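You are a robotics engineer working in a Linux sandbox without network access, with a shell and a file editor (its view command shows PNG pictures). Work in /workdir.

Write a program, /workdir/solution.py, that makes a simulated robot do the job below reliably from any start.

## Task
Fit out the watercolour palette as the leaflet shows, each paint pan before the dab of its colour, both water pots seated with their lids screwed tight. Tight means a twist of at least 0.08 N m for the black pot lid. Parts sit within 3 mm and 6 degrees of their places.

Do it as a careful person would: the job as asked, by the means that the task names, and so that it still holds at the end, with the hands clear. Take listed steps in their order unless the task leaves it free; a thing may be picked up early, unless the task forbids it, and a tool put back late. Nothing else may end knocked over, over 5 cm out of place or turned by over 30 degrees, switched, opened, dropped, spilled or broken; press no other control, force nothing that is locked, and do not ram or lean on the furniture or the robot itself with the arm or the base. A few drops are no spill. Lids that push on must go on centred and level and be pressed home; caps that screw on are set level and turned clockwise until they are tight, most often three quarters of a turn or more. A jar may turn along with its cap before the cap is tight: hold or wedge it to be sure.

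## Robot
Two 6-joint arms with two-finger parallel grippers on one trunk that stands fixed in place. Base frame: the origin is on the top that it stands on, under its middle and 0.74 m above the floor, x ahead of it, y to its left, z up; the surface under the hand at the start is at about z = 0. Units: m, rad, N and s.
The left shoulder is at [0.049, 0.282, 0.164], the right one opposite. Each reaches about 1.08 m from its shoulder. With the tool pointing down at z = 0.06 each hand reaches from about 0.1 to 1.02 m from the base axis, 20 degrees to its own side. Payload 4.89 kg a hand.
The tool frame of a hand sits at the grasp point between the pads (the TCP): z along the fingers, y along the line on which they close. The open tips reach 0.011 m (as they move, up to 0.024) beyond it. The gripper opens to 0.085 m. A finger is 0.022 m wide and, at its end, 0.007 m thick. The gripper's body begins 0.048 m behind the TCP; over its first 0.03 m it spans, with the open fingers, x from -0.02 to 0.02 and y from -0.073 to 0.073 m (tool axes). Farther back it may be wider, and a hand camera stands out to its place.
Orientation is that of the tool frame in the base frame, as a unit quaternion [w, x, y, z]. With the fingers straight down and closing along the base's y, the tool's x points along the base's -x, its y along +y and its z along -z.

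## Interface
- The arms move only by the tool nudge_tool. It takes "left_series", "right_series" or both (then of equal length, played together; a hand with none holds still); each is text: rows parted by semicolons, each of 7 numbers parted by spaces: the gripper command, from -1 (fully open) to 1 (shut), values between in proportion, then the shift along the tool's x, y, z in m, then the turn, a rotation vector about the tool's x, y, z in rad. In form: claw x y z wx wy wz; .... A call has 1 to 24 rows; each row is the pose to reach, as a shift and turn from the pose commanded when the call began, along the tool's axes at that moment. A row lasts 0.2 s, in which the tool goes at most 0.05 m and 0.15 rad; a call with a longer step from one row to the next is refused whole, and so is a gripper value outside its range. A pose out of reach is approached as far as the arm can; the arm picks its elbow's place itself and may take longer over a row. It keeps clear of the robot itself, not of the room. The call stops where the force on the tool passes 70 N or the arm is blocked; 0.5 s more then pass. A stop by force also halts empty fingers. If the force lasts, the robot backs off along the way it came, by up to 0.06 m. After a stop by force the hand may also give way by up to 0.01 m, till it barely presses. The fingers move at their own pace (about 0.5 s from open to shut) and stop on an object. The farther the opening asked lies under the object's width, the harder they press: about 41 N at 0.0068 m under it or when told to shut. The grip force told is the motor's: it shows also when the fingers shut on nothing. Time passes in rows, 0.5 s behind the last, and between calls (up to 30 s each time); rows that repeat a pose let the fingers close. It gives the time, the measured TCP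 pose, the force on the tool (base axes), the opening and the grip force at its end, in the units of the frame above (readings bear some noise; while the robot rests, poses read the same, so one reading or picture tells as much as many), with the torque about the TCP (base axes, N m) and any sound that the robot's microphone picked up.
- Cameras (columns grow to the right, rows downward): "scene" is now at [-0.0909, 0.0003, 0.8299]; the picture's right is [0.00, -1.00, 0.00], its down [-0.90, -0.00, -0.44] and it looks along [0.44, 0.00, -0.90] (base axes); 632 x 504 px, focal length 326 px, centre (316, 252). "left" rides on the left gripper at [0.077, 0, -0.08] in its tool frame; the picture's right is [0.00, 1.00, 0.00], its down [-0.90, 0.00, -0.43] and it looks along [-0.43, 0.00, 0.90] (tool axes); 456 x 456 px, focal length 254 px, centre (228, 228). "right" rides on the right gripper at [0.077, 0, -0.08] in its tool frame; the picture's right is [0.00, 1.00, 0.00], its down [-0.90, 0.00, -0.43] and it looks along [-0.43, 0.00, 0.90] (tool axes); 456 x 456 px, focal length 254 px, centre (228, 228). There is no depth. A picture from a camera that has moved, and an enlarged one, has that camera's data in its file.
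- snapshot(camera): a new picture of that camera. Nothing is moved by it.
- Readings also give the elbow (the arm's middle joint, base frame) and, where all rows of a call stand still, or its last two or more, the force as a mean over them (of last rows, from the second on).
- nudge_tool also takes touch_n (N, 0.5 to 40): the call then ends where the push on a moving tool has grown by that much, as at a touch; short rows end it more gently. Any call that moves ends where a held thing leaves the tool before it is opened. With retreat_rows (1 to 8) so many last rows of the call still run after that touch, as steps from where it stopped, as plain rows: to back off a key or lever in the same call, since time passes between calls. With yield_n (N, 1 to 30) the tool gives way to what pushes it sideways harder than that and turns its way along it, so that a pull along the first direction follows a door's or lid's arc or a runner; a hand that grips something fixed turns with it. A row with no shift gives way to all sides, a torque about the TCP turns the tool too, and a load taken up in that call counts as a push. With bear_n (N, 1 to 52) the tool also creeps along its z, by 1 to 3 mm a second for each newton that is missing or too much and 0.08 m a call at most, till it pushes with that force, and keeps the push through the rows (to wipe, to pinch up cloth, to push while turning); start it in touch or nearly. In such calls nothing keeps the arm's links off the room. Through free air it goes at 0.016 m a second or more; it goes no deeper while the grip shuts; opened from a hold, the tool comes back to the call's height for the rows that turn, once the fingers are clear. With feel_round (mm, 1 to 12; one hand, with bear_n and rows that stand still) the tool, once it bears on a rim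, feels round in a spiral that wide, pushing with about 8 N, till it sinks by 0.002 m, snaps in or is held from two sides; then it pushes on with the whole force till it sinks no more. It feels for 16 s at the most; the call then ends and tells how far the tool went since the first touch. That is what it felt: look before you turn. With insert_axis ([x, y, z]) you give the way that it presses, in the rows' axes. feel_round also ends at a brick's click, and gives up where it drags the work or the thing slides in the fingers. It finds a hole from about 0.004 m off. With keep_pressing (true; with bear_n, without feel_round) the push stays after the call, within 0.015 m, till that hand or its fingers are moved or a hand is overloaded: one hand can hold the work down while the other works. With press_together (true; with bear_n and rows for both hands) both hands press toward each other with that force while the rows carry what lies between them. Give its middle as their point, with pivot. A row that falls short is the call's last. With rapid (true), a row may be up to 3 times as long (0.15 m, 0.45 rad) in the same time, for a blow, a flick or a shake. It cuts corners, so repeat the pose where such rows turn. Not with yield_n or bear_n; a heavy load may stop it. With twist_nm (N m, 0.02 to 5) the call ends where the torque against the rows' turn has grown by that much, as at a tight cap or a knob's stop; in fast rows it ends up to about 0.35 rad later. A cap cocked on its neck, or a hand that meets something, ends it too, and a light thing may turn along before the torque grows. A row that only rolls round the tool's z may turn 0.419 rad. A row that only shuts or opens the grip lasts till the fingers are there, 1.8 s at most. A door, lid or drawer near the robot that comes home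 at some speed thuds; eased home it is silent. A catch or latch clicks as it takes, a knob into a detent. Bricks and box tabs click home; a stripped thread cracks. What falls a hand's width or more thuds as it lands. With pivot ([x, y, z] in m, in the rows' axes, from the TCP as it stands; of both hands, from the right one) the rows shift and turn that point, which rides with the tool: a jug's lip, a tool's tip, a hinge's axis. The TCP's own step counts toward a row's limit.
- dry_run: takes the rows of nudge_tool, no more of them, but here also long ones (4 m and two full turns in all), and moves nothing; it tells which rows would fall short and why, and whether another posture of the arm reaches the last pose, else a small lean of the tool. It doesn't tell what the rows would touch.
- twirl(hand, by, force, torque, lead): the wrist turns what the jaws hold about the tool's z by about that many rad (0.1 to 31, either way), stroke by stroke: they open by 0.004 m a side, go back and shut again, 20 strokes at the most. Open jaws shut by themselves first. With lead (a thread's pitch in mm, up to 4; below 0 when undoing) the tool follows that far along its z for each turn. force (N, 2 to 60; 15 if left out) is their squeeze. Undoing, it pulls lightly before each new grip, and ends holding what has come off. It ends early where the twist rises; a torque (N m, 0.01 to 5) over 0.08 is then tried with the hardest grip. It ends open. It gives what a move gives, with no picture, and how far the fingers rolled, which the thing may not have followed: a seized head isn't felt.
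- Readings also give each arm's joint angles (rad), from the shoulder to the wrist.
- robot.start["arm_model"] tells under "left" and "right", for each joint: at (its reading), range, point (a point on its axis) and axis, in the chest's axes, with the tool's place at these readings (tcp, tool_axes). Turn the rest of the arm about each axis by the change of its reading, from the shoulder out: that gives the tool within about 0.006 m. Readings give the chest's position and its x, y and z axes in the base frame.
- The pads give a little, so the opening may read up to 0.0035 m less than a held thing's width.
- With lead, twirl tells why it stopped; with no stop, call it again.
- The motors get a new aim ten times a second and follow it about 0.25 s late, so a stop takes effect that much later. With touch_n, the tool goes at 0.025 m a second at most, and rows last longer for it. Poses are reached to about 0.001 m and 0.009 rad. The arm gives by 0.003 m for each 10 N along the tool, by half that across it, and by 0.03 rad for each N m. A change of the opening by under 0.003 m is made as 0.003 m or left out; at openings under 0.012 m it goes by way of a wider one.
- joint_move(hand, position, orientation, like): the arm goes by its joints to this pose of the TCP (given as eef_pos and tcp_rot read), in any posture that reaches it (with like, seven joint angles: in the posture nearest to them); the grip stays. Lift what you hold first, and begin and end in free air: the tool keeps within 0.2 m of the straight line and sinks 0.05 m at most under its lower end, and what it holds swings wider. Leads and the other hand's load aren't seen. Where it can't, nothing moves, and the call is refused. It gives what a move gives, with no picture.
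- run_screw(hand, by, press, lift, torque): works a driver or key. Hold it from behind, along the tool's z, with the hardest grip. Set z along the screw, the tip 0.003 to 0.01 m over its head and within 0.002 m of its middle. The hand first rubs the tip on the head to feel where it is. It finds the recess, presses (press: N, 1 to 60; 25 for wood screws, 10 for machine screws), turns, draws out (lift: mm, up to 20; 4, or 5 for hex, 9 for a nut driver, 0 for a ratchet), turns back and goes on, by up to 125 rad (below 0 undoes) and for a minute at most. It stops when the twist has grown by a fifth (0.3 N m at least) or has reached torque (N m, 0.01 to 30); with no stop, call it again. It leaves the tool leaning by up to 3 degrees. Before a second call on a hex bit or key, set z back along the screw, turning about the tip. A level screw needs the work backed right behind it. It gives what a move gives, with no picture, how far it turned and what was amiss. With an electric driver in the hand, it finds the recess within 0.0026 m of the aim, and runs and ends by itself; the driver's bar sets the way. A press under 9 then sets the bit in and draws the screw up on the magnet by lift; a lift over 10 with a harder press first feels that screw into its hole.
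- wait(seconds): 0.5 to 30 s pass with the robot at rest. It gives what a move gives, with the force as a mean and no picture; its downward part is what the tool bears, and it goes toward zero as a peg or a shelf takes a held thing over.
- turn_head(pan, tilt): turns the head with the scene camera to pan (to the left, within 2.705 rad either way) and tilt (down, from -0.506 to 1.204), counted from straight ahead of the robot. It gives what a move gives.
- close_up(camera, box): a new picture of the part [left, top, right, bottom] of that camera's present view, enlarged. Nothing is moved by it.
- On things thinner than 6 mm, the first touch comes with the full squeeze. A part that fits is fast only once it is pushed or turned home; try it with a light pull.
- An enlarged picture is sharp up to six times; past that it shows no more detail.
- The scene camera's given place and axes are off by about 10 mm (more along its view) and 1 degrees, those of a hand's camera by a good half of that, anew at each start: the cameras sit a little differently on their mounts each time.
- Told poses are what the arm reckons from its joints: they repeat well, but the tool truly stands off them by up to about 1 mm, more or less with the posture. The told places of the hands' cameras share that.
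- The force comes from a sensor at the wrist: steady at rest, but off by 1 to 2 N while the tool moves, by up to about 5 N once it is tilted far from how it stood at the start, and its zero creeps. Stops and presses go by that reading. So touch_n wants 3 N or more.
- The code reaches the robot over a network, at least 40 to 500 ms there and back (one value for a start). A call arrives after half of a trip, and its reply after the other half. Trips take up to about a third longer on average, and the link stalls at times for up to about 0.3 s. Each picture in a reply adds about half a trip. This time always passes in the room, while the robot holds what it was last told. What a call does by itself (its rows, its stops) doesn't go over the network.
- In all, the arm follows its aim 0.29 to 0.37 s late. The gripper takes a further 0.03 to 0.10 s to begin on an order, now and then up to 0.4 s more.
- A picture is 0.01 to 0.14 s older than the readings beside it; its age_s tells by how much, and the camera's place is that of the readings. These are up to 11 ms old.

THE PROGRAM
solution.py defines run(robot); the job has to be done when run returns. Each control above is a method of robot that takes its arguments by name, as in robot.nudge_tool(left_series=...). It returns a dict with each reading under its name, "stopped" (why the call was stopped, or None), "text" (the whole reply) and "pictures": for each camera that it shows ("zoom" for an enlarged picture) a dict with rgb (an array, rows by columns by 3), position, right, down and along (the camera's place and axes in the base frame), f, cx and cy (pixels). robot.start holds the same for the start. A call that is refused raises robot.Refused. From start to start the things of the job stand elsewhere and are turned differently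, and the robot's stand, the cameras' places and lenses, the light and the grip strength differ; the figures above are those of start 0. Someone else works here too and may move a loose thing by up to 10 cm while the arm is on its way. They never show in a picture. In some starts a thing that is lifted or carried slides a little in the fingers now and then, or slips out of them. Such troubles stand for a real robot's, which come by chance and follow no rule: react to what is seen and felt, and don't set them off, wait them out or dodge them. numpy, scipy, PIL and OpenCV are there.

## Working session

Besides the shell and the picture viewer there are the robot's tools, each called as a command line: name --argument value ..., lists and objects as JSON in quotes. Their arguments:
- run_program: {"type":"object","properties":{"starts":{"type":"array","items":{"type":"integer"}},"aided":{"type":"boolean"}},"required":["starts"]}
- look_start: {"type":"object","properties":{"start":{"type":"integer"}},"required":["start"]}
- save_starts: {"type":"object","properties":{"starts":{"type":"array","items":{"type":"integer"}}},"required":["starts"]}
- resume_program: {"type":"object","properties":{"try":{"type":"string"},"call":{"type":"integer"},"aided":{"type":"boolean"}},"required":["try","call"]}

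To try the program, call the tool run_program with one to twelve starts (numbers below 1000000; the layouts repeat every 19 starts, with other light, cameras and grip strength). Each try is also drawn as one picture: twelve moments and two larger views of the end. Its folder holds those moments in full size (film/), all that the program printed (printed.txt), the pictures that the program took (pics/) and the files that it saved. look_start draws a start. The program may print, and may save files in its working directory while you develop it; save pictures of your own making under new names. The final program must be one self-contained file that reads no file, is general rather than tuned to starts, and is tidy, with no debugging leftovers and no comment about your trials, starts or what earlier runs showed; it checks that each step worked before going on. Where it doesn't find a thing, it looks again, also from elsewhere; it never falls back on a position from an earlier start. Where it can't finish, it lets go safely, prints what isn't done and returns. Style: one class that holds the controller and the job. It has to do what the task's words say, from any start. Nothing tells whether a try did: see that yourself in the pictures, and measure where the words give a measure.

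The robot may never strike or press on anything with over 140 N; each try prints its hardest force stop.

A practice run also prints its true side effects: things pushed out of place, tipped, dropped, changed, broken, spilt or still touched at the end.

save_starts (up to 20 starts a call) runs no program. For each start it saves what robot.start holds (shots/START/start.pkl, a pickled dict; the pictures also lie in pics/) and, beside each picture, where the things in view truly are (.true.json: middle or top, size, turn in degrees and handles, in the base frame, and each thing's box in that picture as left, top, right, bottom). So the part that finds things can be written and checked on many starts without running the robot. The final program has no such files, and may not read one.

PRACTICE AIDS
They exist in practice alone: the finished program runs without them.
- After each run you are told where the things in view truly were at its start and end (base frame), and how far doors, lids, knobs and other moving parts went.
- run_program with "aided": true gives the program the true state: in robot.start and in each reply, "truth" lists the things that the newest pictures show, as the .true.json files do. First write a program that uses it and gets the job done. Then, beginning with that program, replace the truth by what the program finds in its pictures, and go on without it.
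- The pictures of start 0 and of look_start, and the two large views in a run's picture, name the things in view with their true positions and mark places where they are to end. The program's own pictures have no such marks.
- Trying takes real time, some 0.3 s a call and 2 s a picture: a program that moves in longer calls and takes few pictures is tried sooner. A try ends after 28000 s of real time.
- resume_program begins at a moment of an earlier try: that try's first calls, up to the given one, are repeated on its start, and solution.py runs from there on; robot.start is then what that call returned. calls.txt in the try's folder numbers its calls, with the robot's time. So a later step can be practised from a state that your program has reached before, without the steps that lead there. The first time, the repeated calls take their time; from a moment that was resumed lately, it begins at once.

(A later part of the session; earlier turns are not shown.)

```bash
cd /workdir && ls -la . src dev runs && wc -l src/*.py && cat src/00_head.py
```

```text
.:
total 108
drwxr-xr-x  8 agent agent  4096 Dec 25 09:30 .
drwxr-xr-x 22 root  root   4096 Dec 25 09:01 ..
drwxr-xr-x  2 agent agent  4096 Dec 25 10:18 dev
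-rw-r--r--  1 agent agent   460 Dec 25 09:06 mont.py
drwxr-xr-x  2 agent agent  4096 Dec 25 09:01 pics
drwxr-xr-x 30 agent agent  4096 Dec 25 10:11 runs
drwxr-xr-x 21 agent agent  4096 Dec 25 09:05 shots
-rw-r--r--  1 agent agent 69888 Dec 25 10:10 solution.py
drwxr-xr-x  2 agent agent  4096 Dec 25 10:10 src
drwxr-xr-x  3 agent agent  4096 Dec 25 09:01 start0

dev:
total 124
drwxr-xr-x 2 agent agent 4096 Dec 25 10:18 .
drwxr-xr-x 8 agent agent 4096 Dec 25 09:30 ..
-rw-r--r-- 1 agent agent 2504 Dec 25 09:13 ba.py
-rw-r--r-- 1 agent agent 2086 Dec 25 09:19 base.py
-rw-r--r-- 1 agent agent  721 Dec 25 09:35 c1.py
-rw-r--r-- 1 agent agent 1339 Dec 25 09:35 c2.py
-rw-r--r-- 1 agent agent  957 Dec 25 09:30 d1.py
-rw-r--r-- 1 agent agent  541 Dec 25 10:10 dbg.py
-rw-r--r-- 1 agent agent 1068 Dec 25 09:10 e1.py
-rw-r--r-- 1 agent agent 1234 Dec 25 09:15 e2.py
-rw-r--r-- 1 agent agent 1539 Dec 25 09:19 e3.py
-rw-r--r-- 1 agent agent 1025 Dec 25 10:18 k1.py
-rw-r--r-- 1 agent agent 2831 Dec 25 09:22 m1.py
-rw-r--r-- 1 agent agent  784 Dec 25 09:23 m2.py
-rw-r--r-- 1 agent agent 2429 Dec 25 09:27 m3.py
-rw-r--r-- 1 agent agent 3199 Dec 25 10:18 off.py
-rw-r--r-- 1 agent agent  840 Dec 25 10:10 rec.py
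-rw-r--r-- 1 agent agent  687 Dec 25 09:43 s1.py
-rw-r--r-- 1 agent agent  527 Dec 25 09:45 s2.py
-rw-r--r-- 1 agent agent  915 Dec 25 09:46 s3.py
-rw-r--r-- 1 agent agent 1408 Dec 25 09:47 s4.py
-rw-r--r-- 1 agent agent 1647 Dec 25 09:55 s5.py
-rw-r--r-- 1 agent agent  577 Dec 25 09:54 s6.py
-rw-r--r-- 1 agent agent  586 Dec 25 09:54 s7.py
-rw-r--r-- 1 agent agent 1277 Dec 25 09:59 s8.py
-rw-r--r-- 1 agent agent  832 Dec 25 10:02 s9.py
-rw-r--r-- 1 agent agent  374 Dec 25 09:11 show.py
-rw-r--r-- 1 agent agent  889 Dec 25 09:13 t1.py
-rw-r--r-- 1 agent agent  531 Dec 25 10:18 v.py
-rw-r--r-- 1 agent agent 2680 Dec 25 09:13 vis0.py
-rw-r--r-- 1 agent agent 2621 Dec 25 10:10 x1.py

runs:
total 120
drwxr-xr-x 30 agent agent 4096 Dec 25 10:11 .
drwxr-xr-x  8 agent agent 4096 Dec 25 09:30 ..
drwxr-xr-x  3 agent agent 4096 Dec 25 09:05 002_start1
drwxr-xr-x  4 agent agent 4096 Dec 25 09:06 003_start0
drwxr-xr-x  4 agent agent 4096 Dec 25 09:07 004_start0
drwxr-xr-x  4 agent agent 4096 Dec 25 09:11 005_start0
drwxr-xr-x  4 agent agent 4096 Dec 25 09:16 006_start0
drwxr-xr-x  4 agent agent 4096 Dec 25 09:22 007_start0
drwxr-xr-x  4 agent agent 4096 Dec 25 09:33 008_start15
drwxr-xr-x  4 agent agent 4096 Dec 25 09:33 008_start2
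drwxr-xr-x  4 agent agent 4096 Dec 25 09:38 009_start0
drwxr-xr-x  4 agent agent 4096 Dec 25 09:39 009_start1
drwxr-xr-x  4 agent agent 4096 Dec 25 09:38 009_start3
drwxr-xr-x  4 agent agent 4096 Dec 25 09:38 009_start4
drwxr-xr-x  4 agent agent 4096 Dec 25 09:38 009_start5
drwxr-xr-x  4 agent agent 4096 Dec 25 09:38 009_start6
drwxr-xr-x  4 agent agent 4096 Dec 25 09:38 009_start7
drwxr-xr-x  4 agent agent 4096 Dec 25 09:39 009_start8
drwxr-xr-x  4 agent agent 4096 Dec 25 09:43 010_start10
drwxr-xr-x  4 agent agent 4096 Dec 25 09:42 010_start11
drwxr-xr-x  4 agent agent 4096 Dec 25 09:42 010_start12
drwxr-xr-x  4 agent agent 4096 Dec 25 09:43 010_start13
drwxr-xr-x  4 agent agent 4096 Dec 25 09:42 010_start14
drwxr-xr-x  4 agent agent 4096 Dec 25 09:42 010_start15
drwxr-xr-x  4 agent agent 4096 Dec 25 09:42 010_start16
drwxr-xr-x  4 agent agent 4096 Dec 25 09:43 010_start17
drwxr-xr-x  4 agent agent 4096 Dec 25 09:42 010_start18
drwxr-xr-x  4 agent agent 4096 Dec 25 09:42 010_start9
drwxr-xr-x  4 agent agent 4096 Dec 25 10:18 011_start0
drwxr-xr-x  4 agent agent 4096 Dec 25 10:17 011_start4

src:
total 84
drwxr-xr-x 2 agent agent  4096 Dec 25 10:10 .
drwxr-xr-x 8 agent agent  4096 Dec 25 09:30 ..
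-rw-r--r-- 1 agent agent  9550 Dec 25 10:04 00_head.py
-rw-r--r-- 1 agent agent 12064 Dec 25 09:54 10_vision.py
-rw-r--r-- 1 agent agent 12038 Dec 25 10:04 20_motion.py
-rw-r--r-- 1 agent agent  8158 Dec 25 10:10 30_setup.py
-rw-r--r-- 1 agent agent  8953 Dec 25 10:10 40_detect.py
-rw-r--r-- 1 agent agent  8725 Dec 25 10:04 50_plan.py
-rw-r--r-- 1 agent agent  6398 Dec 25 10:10 60_handle.py
  229 src/00_head.py
  200 src/10_vision.py
  219 src/20_motion.py
  133 src/30_setup.py
  145 src/40_detect.py
  143 src/50_plan.py
  105 src/60_handle.py
 1174 total
"""Fits out the watercolour palette: paint pans, water pots, lids, brushes and dishes.

Every part is found by fitting an edge model of it to the pictures. Grasps and
paths are planned against a height map of what has been found.
"""
import itertools
from types import SimpleNamespace

import cv2
import numpy as np
from scipy.optimize import least_squares, linear_sum_assignment
from scipy.spatial.transform import Rotation

X, Y, Z = np.eye(3)
NONE = np.zeros(3)
DOWN = np.diag([-1.0, 1.0, -1.0])
SIDE = {"left": 1, "right": -1}
OTHER = {"left": "right", "right": "left"}

# The robot.
ARM_BASE = np.array([0.06, 0.42, 0.164])
UPPER_ARM, FOREARM, WRIST_OFFSET, WRIST_LINK, HAND_LENGTH = 0.425, 0.392, 0.134, 0.1, 0.242
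ELBOW_LIMIT, ROLL_LIMIT = 2.80, 2.88
FULL_OPENING = 0.085
ROW_SHIFT, ROW_TURN, MAX_ROWS = 0.047, 0.143, 24
ROBOT_FEET = [(0.06, 0.42, 0.08, 0.1), (0.06, -0.42, 0.08, 0.1), (-0.01, 0, 0.06, 0.9)]  # x, y, radius, top
PARKING = np.array([0.48, 0.37, 0.34])

# The furnishings. The palette's frame lies in the middle of its top face.
PALETTE_SIZE, PALETTE_TOP = (0.296, 0.220), 0.020
MAT_SIZE, MAT_TOP = (0.300, 0.260), 0.009
LEAFLET_WIDTH, LEAFLET_SLOPE, LEAFLET_LEAN = 0.420, 0.297, 0.55
PAN_PITCH = 0.033
PAN_PLACES = [(-0.128 + PAN_PITCH * column, 0.072 - 0.060 * row) for row in range(2) for column in range(6)]
DAB_OFFSET = 0.026
POT_PLACES = [(0.112, 0.074), (0.112, 0.004)]
DISH_PLACES = [(0.044, -0.072), (0.110, -0.072)]
BRUSH_PLACES = {"red": (-0.068, -0.052), "blue": (-0.068, -0.088)}
REST_OFFSET, REST_FLOOR, REST_TOP = 0.026, 0.008, 0.016

# The parts: their boxes, and how deep they sit in their places.
SIZE = {
    "pan": np.array([0.021, 0.032, 0.015]),
    "pot": np.array([0.036, 0.036, 0.038]),
    "lid": np.array([0.037, 0.037, 0.015]),
    "dish": np.array([0.050, 0.050, 0.018]),
    "brush": np.array([0.145, 0.012, 0.012]),
}
SEAT_DEPTH = {"pan": 0.005, "pot": 0.009, "dish": 0.004, "brush": -REST_FLOOR}
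POT_BODY = 0.026
TALLEST_PART = 0.047

# Handling. A grip's depth is how far the finger tips reach past the part's middle.
GRIP_DEPTHS = {"pan": (0.005, 0.0025, 0.0007, -0.001), "pot": (0.008, 0.005, 0.002, -0.001), "lid": (0.0035, 0.0015),
               "dish": (0.003, 0.001, -0.001), "brush": (0.009, 0.0065, 0.004)}
GRIP_PLAY, HOVER = 0.009, 0.04
STAGE_TILTS = [[NONE], [0.3 * Y, -0.3 * Y], [0.55 * Y, -0.55 * Y], [np.pi / 2 * Y, -np.pi / 2 * Y]]

# The leeway of a fit for a thing that stands level: shifts in m, then turns in rad.
LEVEL = (1, 1, 1e-5, 1e-5, 1e-5, 1)

# The height map.
MAP_CORNER, MAP_CELL, MAP_SHAPE = np.array([-0.2, -0.9]), 0.002, (600, 1000)


def unit(vector):
    return vector / np.maximum(np.linalg.norm(vector, axis=-1, keepdims=True), 1e-12)


def turn(vector):
    return Rotation.from_rotvec(vector).as_matrix()


def turn_vector(matrix):
    return Rotation.from_matrix(matrix).as_rotvec()


def wrap(angle):
    return (angle + np.pi) % (2 * np.pi) - np.pi


def angle_between(first, second):
    return np.arccos(np.clip(np.dot(first, second), -1, 1))


def swing(start, end):
    """The shortest rotation vector that takes one unit vector to another."""
    return unit(np.cross(start, end)) * angle_between(start, end)


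def frame(position, rotation=np.eye(3)):
    pose = np.eye(4)
    pose[:3, :3], pose[:3, 3] = rotation, position
    return pose


def inverse(pose):
    return frame(-pose[:3, :3].T @ pose[:3, 3], pose[:3, :3].T)


def shifted(pose, shift):
    return frame(pose[:3, 3] + shift, pose[:3, :3])


def carry(pose, points):
    return np.asarray(points) @ pose[:3, :3].T + pose[:3, 3]


def grid(*axes):
    return np.stack(np.meshgrid(*axes, indexing="ij"), -1).reshape(-1, len(axes))


def span(half, step):
    """Evenly spaced values from -half to half."""
    return np.linspace(-half, half, 2 * int(round(half / step)) + 1)


def sample(image, pixels):
    """Bilinear samples of an image at a two-dimensional array of pixels; zero outside it."""
    return cv2.remap(image, np.ascontiguousarray(pixels, np.float32), None, cv2.INTER_LINEAR)


# An edge model is an array with one row for each point on an edge: its place, the
# edge's direction, the normals of the two faces that meet there, the direction of its
# brighter side where that is known, and a radius. With a radius, the point lies on the
# axis of something round and stands for its outline.

def edge_line(start, end, step, face=NONE, other_face=NONE, bright=NONE):
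    start, end = np.array(start, float), np.array(end, float)
    count = max(2, round(np.linalg.norm(end - start) / step))
    points = start + np.outer((np.arange(count) + 0.5) / count, end - start)
    return np.c_[points, np.tile(np.r_[unit(end - start), face, other_face, bright, 0], (count, 1))]


def edge_rectangle(middle, size, step, face=Z, wall=0, bright=0):
    """A level rectangle. Wall and bright count outward; a wall of 0 is a flat mark."""
    edges = []
    for out, along in ((X, Y), (-X, Y), (Y, X), (-Y, X)):
        centre, half = np.array(middle) + out * np.r_[size, 0] / 2, along * np.r_[size, 0] / 2
        edges.append(edge_line(centre - half, centre + half, step, face, wall * out if wall else face, bright * out))
    return np.vstack(edges)


def edge_oval(middle, radii, count, face=Z, wall=0, bright=0):
    angles = (np.arange(count) + 0.5) * 2 * np.pi / count
    radii = np.r_[np.broadcast_to(radii, 2), 0]
    out = np.c_[np.cos(angles), np.sin(angles), np.zeros(count)]
    faces = np.tile(face, (count, 1))
    return np.c_[middle + out * radii, unit(np.cross(Z, out) * radii), faces,
                 wall * out if wall else faces, bright * out, np.zeros(count)]


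def edge_box(size, bottom, top, step):
    edges = [edge_rectangle(top * Z, size, step, Z, 1, -1), edge_rectangle(bottom * Z, size, step, -Z, 1)]
    for x, y in grid([-1, 1], [-1, 1]):
        corner = np.array([x * size[0], y * size[1], 0]) / 2
        edges.append(edge_line(corner + bottom * Z, corner + top * Z, step, x * X, y * Y))
    return np.vstack(edges)


def edge_round(heights, radii, step):
    """The two outlines of a shape that is round about z."""
    edges = np.vstack([edge_line(heights[0] * Z, heights[-1] * Z, step), edge_line(heights[-1] * Z, heights[0] * Z, step)])
    edges[:, 15] = np.interp(edges[:, 2], heights, radii)
    return edges


def posed(model, pose):
    edges = model.copy()
    edges[:, :15] = (model[:, :15].reshape(-1, 3) @ pose[:3, :3].T).reshape(-1, 15)
    edges[:, :3] += pose[:3, 3]
    return edges


def edge_models():
    palette = [edge_rectangle(NONE, PALETTE_SIZE, 0.006, Z, 1)]
    palette += [edge_rectangle((-0.0455, y + DAB_OFFSET, 0), (0.198, 0.014), 0.005, bright=-1) for _, y in PAN_PLACES[::6]]
    dabs = [edge_oval((x, y + DAB_OFFSET, 0), (0.01233, 0.0053), 14, bright=1) for x, y in PAN_PLACES]
    pockets = [edge_rectangle((x, y, 0), (0.0237, 0.0347), 0.006, bright=1) for x, y in PAN_PLACES]
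    pockets += [edge_rectangle((x, y, 0), (0.039, 0.039), 0.004, bright=1) for x, y in POT_PLACES]
    pockets += [edge_oval((x, y, 0), 0.0264, 40, bright=1) for x, y in DISH_PLACES]
    sheet = edge_rectangle(LEAFLET_SLOPE / 2 * X, (LEAFLET_SLOPE, LEAFLET_WIDTH), 0.008)

    pan = [edge_box(SIZE["pan"][:2], -0.0075, 0.0075, 0.0025),
           edge_rectangle(0.0075 * Z, SIZE["pan"][:2] - 0.002, 0.002, bright=1)]
    pot = [edge_box(SIZE["pot"][:2], -0.019, POT_BODY - 0.019, 0.004), edge_round((0.011, 0.019), (0.015, 0.015), 0.003),
           edge_oval(0.019 * Z, 0.015, 36, bright=-1), edge_oval(0.019 * Z, 0.0124, 36, bright=1)]
    dish = [edge_oval(0.0083 * Z, 0.0249, 60, Z, 1, -1), edge_oval(0.009 * Z, 0.0223, 60, bright=1),
            edge_oval(-0.007 * Z, 0.025, 50, -Z, 1), edge_round((-0.007, 0.008), (0.025, 0.025), 0.003)]
    lid = [edge_oval(0.0075 * Z, 0.0173, 48, Z, 1), edge_oval(-0.0075 * Z, 0.0183, 48, -Z, 1),
           edge_round((-0.0075, 0.0065), (0.0183, 0.0183), 0.003)]
    brush = [edge_round((-0.0725, -0.0425, 0.034), (0.0025, 0.006, 0.006), 0.002),
             edge_oval(0.034 * Z, 0.006, 24, NONE, 1), edge_oval(0.0545 * Z, 0.004, 16, NONE, 1),
             edge_oval(-0.0725 * Z, 0.0025, 12, NONE, 1)]
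    return {
        "board": np.vstack(palette),
        "palette": np.vstack(palette + dabs),
        "pockets": np.vstack(palette + dabs + pockets),
        "mat": edge_rectangle(NONE, MAT_SIZE, 0.008, Z, 1, -1),
        "leaflet": posed(sheet, frame(0.005 * Z, turn((LEAFLET_LEAN - np.pi / 2) * Y))),
        "pan": np.vstack(pan),
        "pot": np.vstack(pot),
        "dish": np.vstack(dish),
        "lid": np.vstack(lid),
        "brush": posed(np.vstack(brush), frame(NONE, turn(np.pi / 2 * Y))),
    }


class PaletteJob:
    """The controller of both arms and the job that it does with them."""

    def __init__(self, robot):
        self.robot = robot
        self.reading = dict(robot.start)
        self.models = edge_models()
        self.aim = {hand: self.measured(hand) for hand in SIDE}
        self.opening = {hand: FULL_OPENING for hand in SIDE}
        self.mount = {hand: inverse(self.told_camera(robot.start["pictures"][hand])) @ self.aim[hand] for hand in SIDE}
        self.correction = {camera: np.eye(4) for camera in ("left", "right", "scene")}
        self.palette = self.leaflet = None
        self.mats = {}
        self.cradles = []
        self.parts = []
        self.slots = []
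        self.load = None
        self.failures = []
        self.parked = {hand: True for hand in SIDE}
        self.grips = {kind: self.possible_grips(kind) for kind in SIZE}
```

```bash
cd /workdir && cat src/10_vision.py src/20_motion.py
```

```text
    # ----------------------------------------------------------------- pictures

    @staticmethod
    def told_camera(picture):
        axes = np.array([picture["right"], picture["down"], picture["along"]]).T
        return frame(picture["position"], Rotation.from_matrix(axes).as_matrix())

    @staticmethod
    def project(view, points):
        local = (points - view.pose[:3, 3]) @ view.pose[:3, :3]
        return local[..., :2] / np.maximum(local[..., 2:], 1e-3) * view.focal + view.centre

    @staticmethod
    def joined(images, axis):
        """Joins images, evening out their exposures."""
        gains = [1.0]
        for before, after in zip(images, images[1:]):
            gains.append(gains[-1] * np.median((before.take(-1, axis) + 1) / (after.take(0, axis) + 1)))
        return np.concatenate([image * np.float32(gain / np.mean(gains)) for image, gain in zip(images, gains)], axis)

    def make_view(self, camera, pictures):
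        """One view from rows of pictures that adjoin each other."""
        first = pictures[0][0]
        rows = [self.joined([picture["rgb"].astype(np.float32) for picture in row], 1) for row in pictures]
        rgb = self.joined(rows, 0)
        told = self.told_camera(first)
        view = SimpleNamespace(
            camera=camera, told=told, pose=told @ self.correction[camera], focal=first["f"],
            centre=np.array([first["cx"], first["cy"]]) - 0.5, fields={},
            image=cv2.GaussianBlur(rgb, (0, 0), 0.7), clear=np.ones(rgb.shape[:2], np.float32))
        if camera != "scene":
            view.tool = told @ self.mount[camera]
            view.opening = self.reading[f"{camera}_gripper_width"]
        return view

    def photo(self, camera, points=None, tiles=1):
        """A picture of the whole view, or an enlarged one (tiles by tiles) of the given points."""
        if points is None:
            reply = self.robot.snapshot(camera=camera)
            return self.make_view(camera, [[reply["pictures"][camera]]])
        whole = self.robot.start["pictures"][camera]
        told = self.told_camera(whole) if camera == "scene" else self.aim[camera] @ inverse(self.mount[camera])
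        if camera == "scene":
            told = self.head_camera
        lens = SimpleNamespace(pose=told @ self.correction[camera], focal=whole["f"], centre=(whole["cx"], whole["cy"]))
        full = np.array(whole["rgb"].shape[1::-1])
        pixels = np.clip(self.project(lens, points), 0, full)
        share = np.clip((np.ptp(pixels, axis=0) / full).max() / tiles, 1 / 6, 1 / tiles)
        size = (full * share).astype(int)
        corner = np.clip((pixels.min(0) + pixels.max(0) - size * tiles) / 2, 0, full - size * tiles).astype(int)
        boxes = [[np.r_[corner + size * (i, j), corner + size * (i + 1, j + 1)].tolist() for i in range(tiles)] for j in range(tiles)]
        return self.make_view(camera, [[self.robot.close_up(camera=camera, box=box)["pictures"]["zoom"] for box in row] for row in boxes])

    def hide(self, view, points):
        """Marks the outline of a solid that stands in the way as not to be looked at."""
        hull = cv2.convexHull(np.clip(self.project(view, points), -2e4, 2e4).astype(np.int32))
        cv2.fillConvexPoly(view.clear, hull, 0)

    def hide_fingers(self, view):
        half, tip = view.opening / 2, self.tip_length(view.opening)
        for side in (-1, 1):
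            pad = grid([-0.012, 0.012], [half - 0.001, half + 0.009], [tip + 0.001, tip - 0.035])
            links = np.vstack([grid([-0.015, 0.015], [half - 0.001, half + 0.016], [tip - 0.03]),
                               grid([-0.02, 0.02], [half - 0.003, half + 0.036], [tip - 0.05]),
                               grid([-0.02, 0.02], [0.008, 0.075], [-0.06])])
            for solid in (pad, links):
                self.hide(view, carry(view.tool, solid * (1, side, 1)))
        self.hide(view, carry(view.tool, grid([-0.022, 0.022], [-0.07, 0.07], [-0.046, -0.07])))
        return view

    # -------------------------------------------------------------- edge models

    def edges_in_sight(self, view, edges):
        """The edges that face the camera, with their pixels and their directions in the picture."""
        rays = unit(view.pose[:3, 3] - edges[:, :3])
        facing = np.maximum((rays * edges[:, 6:9]).sum(1), (rays * edges[:, 9:12]).sum(1))
        endwise = np.abs((rays * edges[:, 3:6]).sum(1))
        keep = ((facing > 0.12) | (edges[:, 15] > 0)) & (endwise < 0.97)
        edges = edges[keep]
        edges[:, :3] += unit(np.cross(edges[:, 3:6], rays[keep])) * edges[:, 15:]
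        pixels = self.project(view, edges[:, :3])
        return edges, pixels, unit(self.project(view, edges[:, :3] + 1e-3 * edges[:, 3:6]) - pixels)

    def match(self, view, model, pose, reach):
        """Looks across each model edge for the picture's edge within reach.

        Returns the model's points, the normals of the planes through the camera and
        the edges found, and how distinct these edges are, from 0 to 1.
        """
        edges, pixels, along = self.edges_in_sight(view, posed(model, pose))
        if len(edges):
            seen = sample(view.clear, pixels[None])[0] > 0.99
            edges, pixels, along = edges[seen], pixels[seen], along[seen]
        if not len(edges):
            return np.zeros((0, 3)), np.zeros((0, 3)), np.zeros(0)
        across = np.c_[-along[:, 1], along[:, 0]]
        scale = view.focal / np.linalg.norm(edges[:, :3] - view.pose[:3, 3], axis=1)
        radius = np.maximum(reach * scale, 1.0)
        offsets = span(np.ceil(radius.max()) + 2, 0.5)
        ruler = pixels[:, None] + across[:, None] * offsets[:, None]
        sideways = (along * np.clip(0.0004 * scale, 0.8, 3)[:, None])[:, None]
        profile = sum(sample(view.image, ruler + k * sideways) for k in (-1, 0, 1)) / 3
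        usable = sample(view.clear, ruler) > 0.99
        change = profile[:, 4:] - profile[:, :-4]
        steepness = np.linalg.norm(change, axis=2)
        contrast = steepness / (profile[:, 2:-2].mean(2) + 25) * (usable[:, 4:] & usable[:, :-4])

        brighter = np.sign(((self.project(view, edges[:, :3] + 1e-3 * edges[:, 12:15]) - pixels) * across).sum(1).round(6))
        brighter[edges[:, 8] < 0.5] = 0
        contrast[brighter[:, None] * change.sum(2) < 0] = 0

        offsets, contrast = offsets[3:-3], contrast[:, 1:-1]
        peak = (steepness[:, 1:-1] >= steepness[:, :-2]) & (steepness[:, 1:-1] > steepness[:, 2:])
        nearness = np.exp(-(offsets / radius[:, None]) ** 2) * (np.abs(offsets) <= radius[:, None] + 0.25)
        distinct = peak * contrast ** 2 / (contrast ** 2 + 0.07 ** 2)
        rows, best = np.arange(len(edges)), (distinct * contrast ** 0.25 * nearness).argmax(1)
        before, at, after = (steepness[rows, best + k] for k in range(3))
        found = offsets[best] + np.clip(0.25 * (before - after) / np.minimum(before - 2 * at + after, -1e-6), -0.25, 0.25)
        rays = np.c_[(pixels + across * found[:, None] - view.centre) / view.focal, np.ones(len(edges))]
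        planes = unit(np.cross(rays, np.c_[along, np.zeros(len(edges))])) @ view.pose[:3, :3].T
        return edges[:, :3], planes, distinct[rows, best] * (nearness[rows, best] > 0)

    def fit(self, model, pose, views, reaches, leeway, axes=np.eye(3)):
        """Draws a model onto the edges in the views.

        Leeway tells how far it may be expected to shift along and turn about the axes.
        """
        start, stiffness = pose, (0.0005 / np.array(leeway, float)) ** 2
        for reach in reaches:
            matches = [self.match(view, model, pose, reach) for view in views]
            points, planes, weights = (np.concatenate(part) for part in zip(*matches))
            levels = np.concatenate([found[1] @ view.pose[:3, 3] for view, found in zip(views, matches)])
            local = carry(inverse(pose), points)
            for _ in range(3):
                arms = local @ pose[:3, :3].T
                misses = ((arms + pose[:3, 3]) * planes).sum(1) - levels
                slopes = np.c_[planes @ axes, np.cross(arms, planes) @ axes]
                weighted = slopes.T * weights / (1 + (misses / (0.35 * reach)) ** 2)
                strayed = np.r_[(pose[:3, 3] - start[:3, 3]) @ axes, turn_vector(pose[:3, :3] @ start[:3, :3].T) @ axes]
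                step = -np.linalg.solve(weighted @ slopes + np.diag(stiffness), weighted @ misses + stiffness * strayed)
                pose = frame(pose[:3, 3] + axes @ step[:3], turn(axes @ step[3:]) @ pose[:3, :3])
        return pose

    def support(self, model, pose, views, reach=0.0006):
        """For each model point in sight, how well the pictures bear it out, from 0 to 1."""
        return np.concatenate([self.match(view, model, pose, reach)[2] for view in views])

    def agreement(self, model, pose, views, reach=0.0006):
        support = self.support(model, pose, views, reach)
        return support.sum() / max(len(support), 25)

    @staticmethod
    def edge_field(view, blur):
        """The edges of a picture as vectors at twice their angle, spread by some pixels."""
        blur = round(2 * blur + 0.5) / 2
        if blur not in view.fields:
            level = view.image.mean(2, keepdims=True) + 25
            dx, dy = (cv2.Sobel(view.image, -1, k, 1 - k, scale=0.25) / level for k in (1, 0))
            xx, yy, xy = (dx * dx).sum(2), (dy * dy).sum(2), (dx * dy).sum(2)
            field = np.dstack([xx - yy, 2 * xy]) * (view.clear / (xx + yy + 0.12 ** 2))[..., None]
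            view.fields[blur] = cv2.GaussianBlur(field, (0, 0), blur)
        return view.fields[blur]

    def search(self, model, poses, shifts, views, blur):
        """Tries a model at each of the poses with each of the shifts.

        Returns the poses with their best shifts, the best of them first.
        """
        found = []
        for pose in poses:
            edges, total, count = posed(model, pose), np.zeros(len(shifts)), 1
            for view in views:
                seen, _, along = self.edges_in_sight(view, edges)
                if len(seen):
                    field = self.edge_field(view, blur * view.focal / np.linalg.norm(pose[:3, 3] - view.pose[:3, 3]))
                    axes = view.pose[:3, :3].astype(np.float32)
                    local = (shifts.astype(np.float32) @ axes)[:, None] + (seen[:, :3] - view.pose[:3, 3]).astype(np.float32) @ axes
                    pixels = local[..., :2] * (view.focal / local[..., 2:]) + view.centre.astype(np.float32)
                    wanted = np.c_[along[:, 1] ** 2 - along[:, 0] ** 2, -2 * along[:, 0] * along[:, 1]]
                    total += sample(field, pixels).reshape(len(shifts), -1) @ wanted.ravel().astype(np.float32)
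                    count += len(seen)
            found.append((total.max() / np.sqrt(count), shifted(pose, shifts[total.argmax()])))
        return [pose for _, pose in sorted(found, key=lambda entry: -entry[0])]

    def find_flat(self, name, middle, extent, yaws, views):
        """Finds a thing that stands level on the table within an extent around the middle."""
        model, guesses = self.models[name], [frame(middle, turn(yaw * Z)) for yaw in yaws]
        shifts = grid(span(0.024, 0.008), span(0.024, 0.008), [0])
        rough = [self.search(model[::3], guesses, block + shifts, views, 0.005)[0]
                 for block in grid(span(extent[0], 0.05), span(extent[1], 0.05), [0])]
        poses = [self.fit(model, pose, views, (0.012, 0.008, 0.005, 0.003), LEVEL) for pose in rough]
        scores = [self.agreement(model, pose, views, 0.002) for pose in poses]
        return poses[np.argmax(scores)], max(scores)

    def without(self, views, parts):
        """Copies of the views in which the parts are hidden."""
        views = [SimpleNamespace(**{**vars(view), "clear": view.clear.copy(), "fields": {}}) for view in views]
        for view, part in itertools.product(views, parts):
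            self.hide(view, carry(part.pose, self.outline(part.kind) * (1 + 0.003 / SIZE[part.kind])))
        return views
    # ------------------------------------------------------------------- motion

    def measured(self, hand):
        w, x, y, z = self.reading[f"{hand}_tcp_rot"]
        return frame(self.reading[f"{hand}_eef_pos"], Rotation.from_quat([x, y, z, w]).as_matrix())

    @staticmethod
    def tip_length(opening):
        """How far the finger tips reach beyond the grasp point."""
        return np.sqrt(0.0575 ** 2 - (opening / 2 - 0.0055) ** 2) - 0.033

    def series(self, hand, poses, opening):
        claw = np.clip(1 - 2 * opening / FULL_OPENING, -1, 1)
        steps = [inverse(self.aim[hand]) @ pose for pose in poses]
        rows = [np.r_[claw, step[:3, 3], turn_vector(step[:3, :3])] for step in steps]
        return {f"{hand}_series": ";".join(" ".join(f"{value:.5f}" for value in row) for row in rows)}

    def play(self, hand, poses, opening=None, **options):
        """Runs the hand through the poses, one a row. Returns why it was stopped, or None."""
        if opening is not None:
            self.opening[hand] = opening
        poses = list(poses)
        while poses:
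            rows = MAX_ROWS
            while max(np.linalg.norm(turn_vector(self.aim[hand][:3, :3].T @ pose[:3, :3])) for pose in poses[:rows]) > 3.0:
                rows -= 1
            now, poses = poses[:rows], poses[rows:]
            reply = self.robot.nudge_tool(**self.series(hand, now, self.opening[hand]), **options)
            self.reading.update(reply)
            short = np.linalg.norm(self.measured(hand)[:3, 3] - now[-1][:3, 3]) > 0.01
            if reply["stopped"] or short:
                self.aim[hand] = self.measured(hand)
                return reply["stopped"] or "fell short"
            self.aim[hand] = now[-1]
        return None

    def settle(self, hand):
        """Waits until the hand stands still."""
        for _ in range(6):
            before = self.measured(hand)
            self.reading.update(self.robot.wait(seconds=0.5))
            if np.abs(self.measured(hand) - before)[:3].max(0) @ (0.1, 0.1, 0.1, 1) < 0.0008:
                break

    @staticmethod
    def posture(hand, poses):
        """The arm's heading and its wrist's roll at a pose, or at each of many, and whether it gets there."""
        side, across, axis = SIDE[hand], poses[..., :3, 0], poses[..., :3, 2]
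        wrist = poses[..., :3, 3] - HAND_LENGTH * axis - ARM_BASE * (1, side, 1)
        distance = np.hypot(wrist[..., 0], wrist[..., 1])
        heading = np.arctan2(wrist[..., 1], wrist[..., 0]) + side * np.arcsin(WRIST_OFFSET / np.maximum(distance, WRIST_OFFSET))
        ahead = np.stack([np.cos(heading), np.sin(heading), 0 * heading], -1)
        link = unit(np.cross(axis, np.cross(Z, ahead)))
        joint = wrist - WRIST_LINK * link
        bend = ((joint * ahead).sum(-1) ** 2 + joint[..., 2] ** 2 - UPPER_ARM ** 2 - FOREARM ** 2) / (2 * UPPER_ARM * FOREARM)
        roll = np.arctan2((np.cross(link, across) * axis).sum(-1), -(link * across).sum(-1))
        fine = (distance > WRIST_OFFSET + 0.03) & (np.cos(ELBOW_LIMIT) < bend) & (bend < 0.95) & (np.abs(roll) < ROLL_LIMIT)
        return SimpleNamespace(heading=heading, roll=roll, fine=fine)

    def bearing(self, hand, pose):
        """The tool's lean and its yaw, the latter counted the way that the wrist can turn."""
        lean = swing(-Z, pose[:3, 2])
        upright = turn(-lean) @ pose[:3, :3] @ DOWN
        yaw = np.arctan2(upright[1, 0], upright[0, 0])
        posture = self.posture(hand, pose)
        near = posture.heading + posture.roll
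        return np.r_[lean, near + wrap(yaw - near)]

    def glide(self, hand, start, end, step=ROW_SHIFT):
        """The rows of an eased move that keeps the wrist away from the arm's own base."""
        bearings = self.bearing(hand, start), self.bearing(hand, end)
        base = ARM_BASE * (1, SIDE[hand], 1)

        def wrist_offset(pose):
            return (pose[:3, 3] - HAND_LENGTH * pose[:3, 2] - base) * (1, 1, 0)

        nearest = min(np.linalg.norm(wrist_offset(start)), np.linalg.norm(wrist_offset(end)), 0.3)

        def at(share):
            bearing = bearings[0] + share * (bearings[1] - bearings[0])
            pose = frame(start[:3, 3] + share * (end[:3, 3] - start[:3, 3]), turn(bearing[:3]) @ turn(bearing[3] * Z) @ DOWN)
            offset = wrist_offset(pose)
            return shifted(pose, unit(offset) * max(0, nearest - np.linalg.norm(offset)))

        rows = max(np.linalg.norm(end[:3, 3] - start[:3, 3]) / step, np.linalg.norm(bearings[1] - bearings[0]) / ROW_TURN)
        for count in itertools.count(int(rows) + 1):
            paces = np.ones(count + 1)
            paces[[0, -1]] = 0.5
            poses = [start] + [at(share) for share in np.cumsum(paces) / paces.sum()]
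            moves = [inverse(before) @ after for before, after in zip(poses, poses[1:])]
            if all(np.linalg.norm(move[:3, 3]) < 0.049 and np.trace(move[:3, :3]) > 1 + 2 * np.cos(0.147) for move in moves):
                return poses[1:]

    def in_reach(self, hand, poses, opening):
        """Asks the robot whether the arm can follow the poses without meeting the robot itself."""
        picks = np.unique(np.linspace(0, len(poses) - 1, min(len(poses), MAX_ROWS)).round().astype(int))
        try:
            reply = self.robot.dry_run(**self.series(hand, [poses[k] for k in picks], opening))
        except self.robot.Refused:
            return False
        return "fall short" not in reply["text"]

    # ------------------------------------------------------------------ the room

    @staticmethod
    def outline(kind):
        """Points whose hull is a part's solid."""
        half = SIZE[kind] / 2
        if kind in ("lid", "dish"):
            return np.vstack([edge_oval(z * Z, half[0], 16)[:, :3] for z in (-half[2], half[2])])
        return grid([-1, 1], [-1, 1], [-1, 1]) * half

    @staticmethod
    def filling(kind):
        """Points spread through a part's box."""
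        return grid(*(span(half, min(half, 0.012)) for half in SIZE[kind] / 2))

    @staticmethod
    def cells(points):
        return np.clip(((points[..., :2] - MAP_CORNER.astype(np.float32)) / MAP_CELL).astype(np.int32), 0, np.array(MAP_SHAPE) - 1)

    def height_map(self, parts):
        """The heights of the furnishings and of the given parts."""
        heights = np.zeros(MAP_SHAPE, np.float32)

        def block(points):
            cells = self.cells(points)
            low, high = cells.min(0), cells.max(0) + 1
            patch = np.zeros(high - low, np.float32)
            cv2.fillConvexPoly(patch, cv2.convexHull((cells - low)[:, ::-1].astype(np.int32)), float(points[:, 2].max()))
            area = heights[low[0]:high[0], low[1]:high[1]]
            np.maximum(area, patch, out=area)

        def slab(pose, x, y, length, width, top):
            block(carry(pose, grid([x - length / 2, x + length / 2], [y - width / 2, y + width / 2], [top])))

        for x, y, radius, top in ROBOT_FEET:
            block(edge_oval((x, y, top), radius, 16)[:, :3])
        for mat in self.mats.values():
            slab(mat, 0, 0, *MAT_SIZE, 0)
        slab(self.palette, 0, 0, *PALETTE_SIZE, 0)
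        rests = self.cradles + [self.palette @ frame((x, y, 0)) for x, y in BRUSH_PLACES.values()]
        for rest, way in itertools.product(rests, (-1, 1)):
            slab(rest, way * REST_OFFSET, 0, 0.008, 0.020, REST_TOP)
        depth, top = LEAFLET_SLOPE * np.sin(LEAFLET_LEAN), LEAFLET_SLOPE * np.cos(LEAFLET_LEAN)
        for share in np.linspace(0, 1, 21):
            slab(self.leaflet, depth, 0, 2 * depth * (1 - share) + 0.02, LEAFLET_WIDTH + 0.02, share * top + 0.015)
        for part in parts:
            block(carry(part.pose, self.outline(part.kind)))
        return heights

    def others(self, *parts):
        return [other for other in self.parts if all(other is not part for part in parts)]

    def hand_points(self, opening):
        """Points on the fingers, and points on the rest of the hand, in the tool's frame."""
        half, tip = opening / 2, self.tip_length(opening)
        fingers = [grid(span(0.011, 0.0055), half + np.array([0, 0.004, 0.0075]), tip - np.array([0, 0.007, 0.015, 0.024]))]
        body = [grid(span(0.014, 0.014), half + np.array([0, 0.007, 0.014]), [tip - 0.032]),
                grid(span(0.015, 0.015), half + np.array([0, 0.014, 0.028]), [tip - 0.044]),
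                grid(span(0.02, 0.02), [0, 0.02, 0.04, 0.056, 0.073], [-0.048, -0.078]),
                grid([0.04, 0.06, 0.08, 0.098], [0, 0.024], [-0.068, -0.09, -0.115])]
        body += [edge_oval(z * Z, radius, 12)[:, :3] for z, radius in ((-0.08, 0.04), (-0.13, 0.042), (-0.18, 0.045), (-0.24, 0.06), (-0.29, 0.05))]
        return [np.vstack([points, points * (1, -1, 1)]) for points in (np.vstack(fingers), np.vstack(body))]

    def headroom(self, heights, poses, points):
        """For each pose, how far the points that ride on the tool stay above the height map at the least."""
        poses = np.asarray(poses, np.float32).reshape(-1, 4, 4)
        world = points.astype(np.float32) @ poses[:, :3, :3].transpose(0, 2, 1) + poses[:, None, :3, 3]
        cells = self.cells(world)
        return (world[..., 2] - heights[cells[..., 0], cells[..., 1]]).min(1)

    @staticmethod
    def widened(heights, margin):
        size = 2 * int(round(margin / MAP_CELL)) + 1
        return cv2.dilate(heights, cv2.getStructuringElement(cv2.MORPH_ELLIPSE, (size, size)))

    def routes(self, hand, start, goal, heights, points):
        """Ways up, across and down to the goal that clear the height map, the lowest first."""
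        heights = self.widened(heights, 0.008)
        if np.linalg.norm((goal - start)[:2, 3]) > 0.03:
            heights = np.maximum(heights, TALLEST_PART)
        low = min(start[2, 3], goal[2, 3])
        ends = min(self.headroom(heights, [start, goal], points).min(), 0.005) - 0.002
        for lift, draw_in in itertools.product((0, 0.01, 0.02, 0.03, 0.045, 0.07, 0.11, 0.17, 0.3), (0, 0.09)):
            stops = [shifted(pose, max(0, low + lift - pose[2, 3]) * Z) for pose in (start, goal)]
            if draw_in:
                stops[1:1] = [shifted(stop, -X * np.clip(stop[0, 3] - 0.38, 0, draw_in)) for stop in stops]
            across = [pose for leg in zip(stops, stops[1:]) for pose in self.glide(hand, *leg, step=0.012)]
            if self.headroom(heights, across, points).min() < 0.005:
                continue
            legs = [self.glide(hand, *leg) for leg in zip([start] + stops, stops + [goal]) if not np.allclose(*leg)]
            poses = [pose for leg in legs for pose in leg] or [goal]
            if self.headroom(heights, poses, points).min() > ends and self.posture(hand, np.array(poses)).fine.all():
                yield poses

    def go(self, hand, goal, opening=None):
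        """Takes the hand, with what it holds, to a pose through free air. Returns whether it got there."""
        opening = self.opening[hand] if opening is None else opening
        if not self.posture(hand, goal).fine:
            return False
        if not self.parked[OTHER[hand]] and not self.park(OTHER[hand]):
            return False
        return self.travel(hand, goal, opening)

    def travel(self, hand, goal, opening):
        points = self.hand_points(opening) + self.hand_points(self.reading[f"{hand}_gripper_width"])
        if self.load is not None:
            points.append(carry(inverse(self.load.grip), self.filling(self.load.part.kind)))
        heights = self.height_map(self.others(self.load and self.load.part))
        for poses in itertools.islice(self.routes(hand, self.aim[hand], goal, heights, np.vstack(points)), 3):
            if self.in_reach(hand, poses, opening):
                self.parked[hand] = False
                return self.play(hand, poses + [goal], opening) is None
        return False

    def park(self, hand):
        self.parked[hand] = self.travel(hand, frame(PARKING * (1, SIDE[hand], 1), DOWN), self.opening[hand])
        return self.parked[hand]
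```

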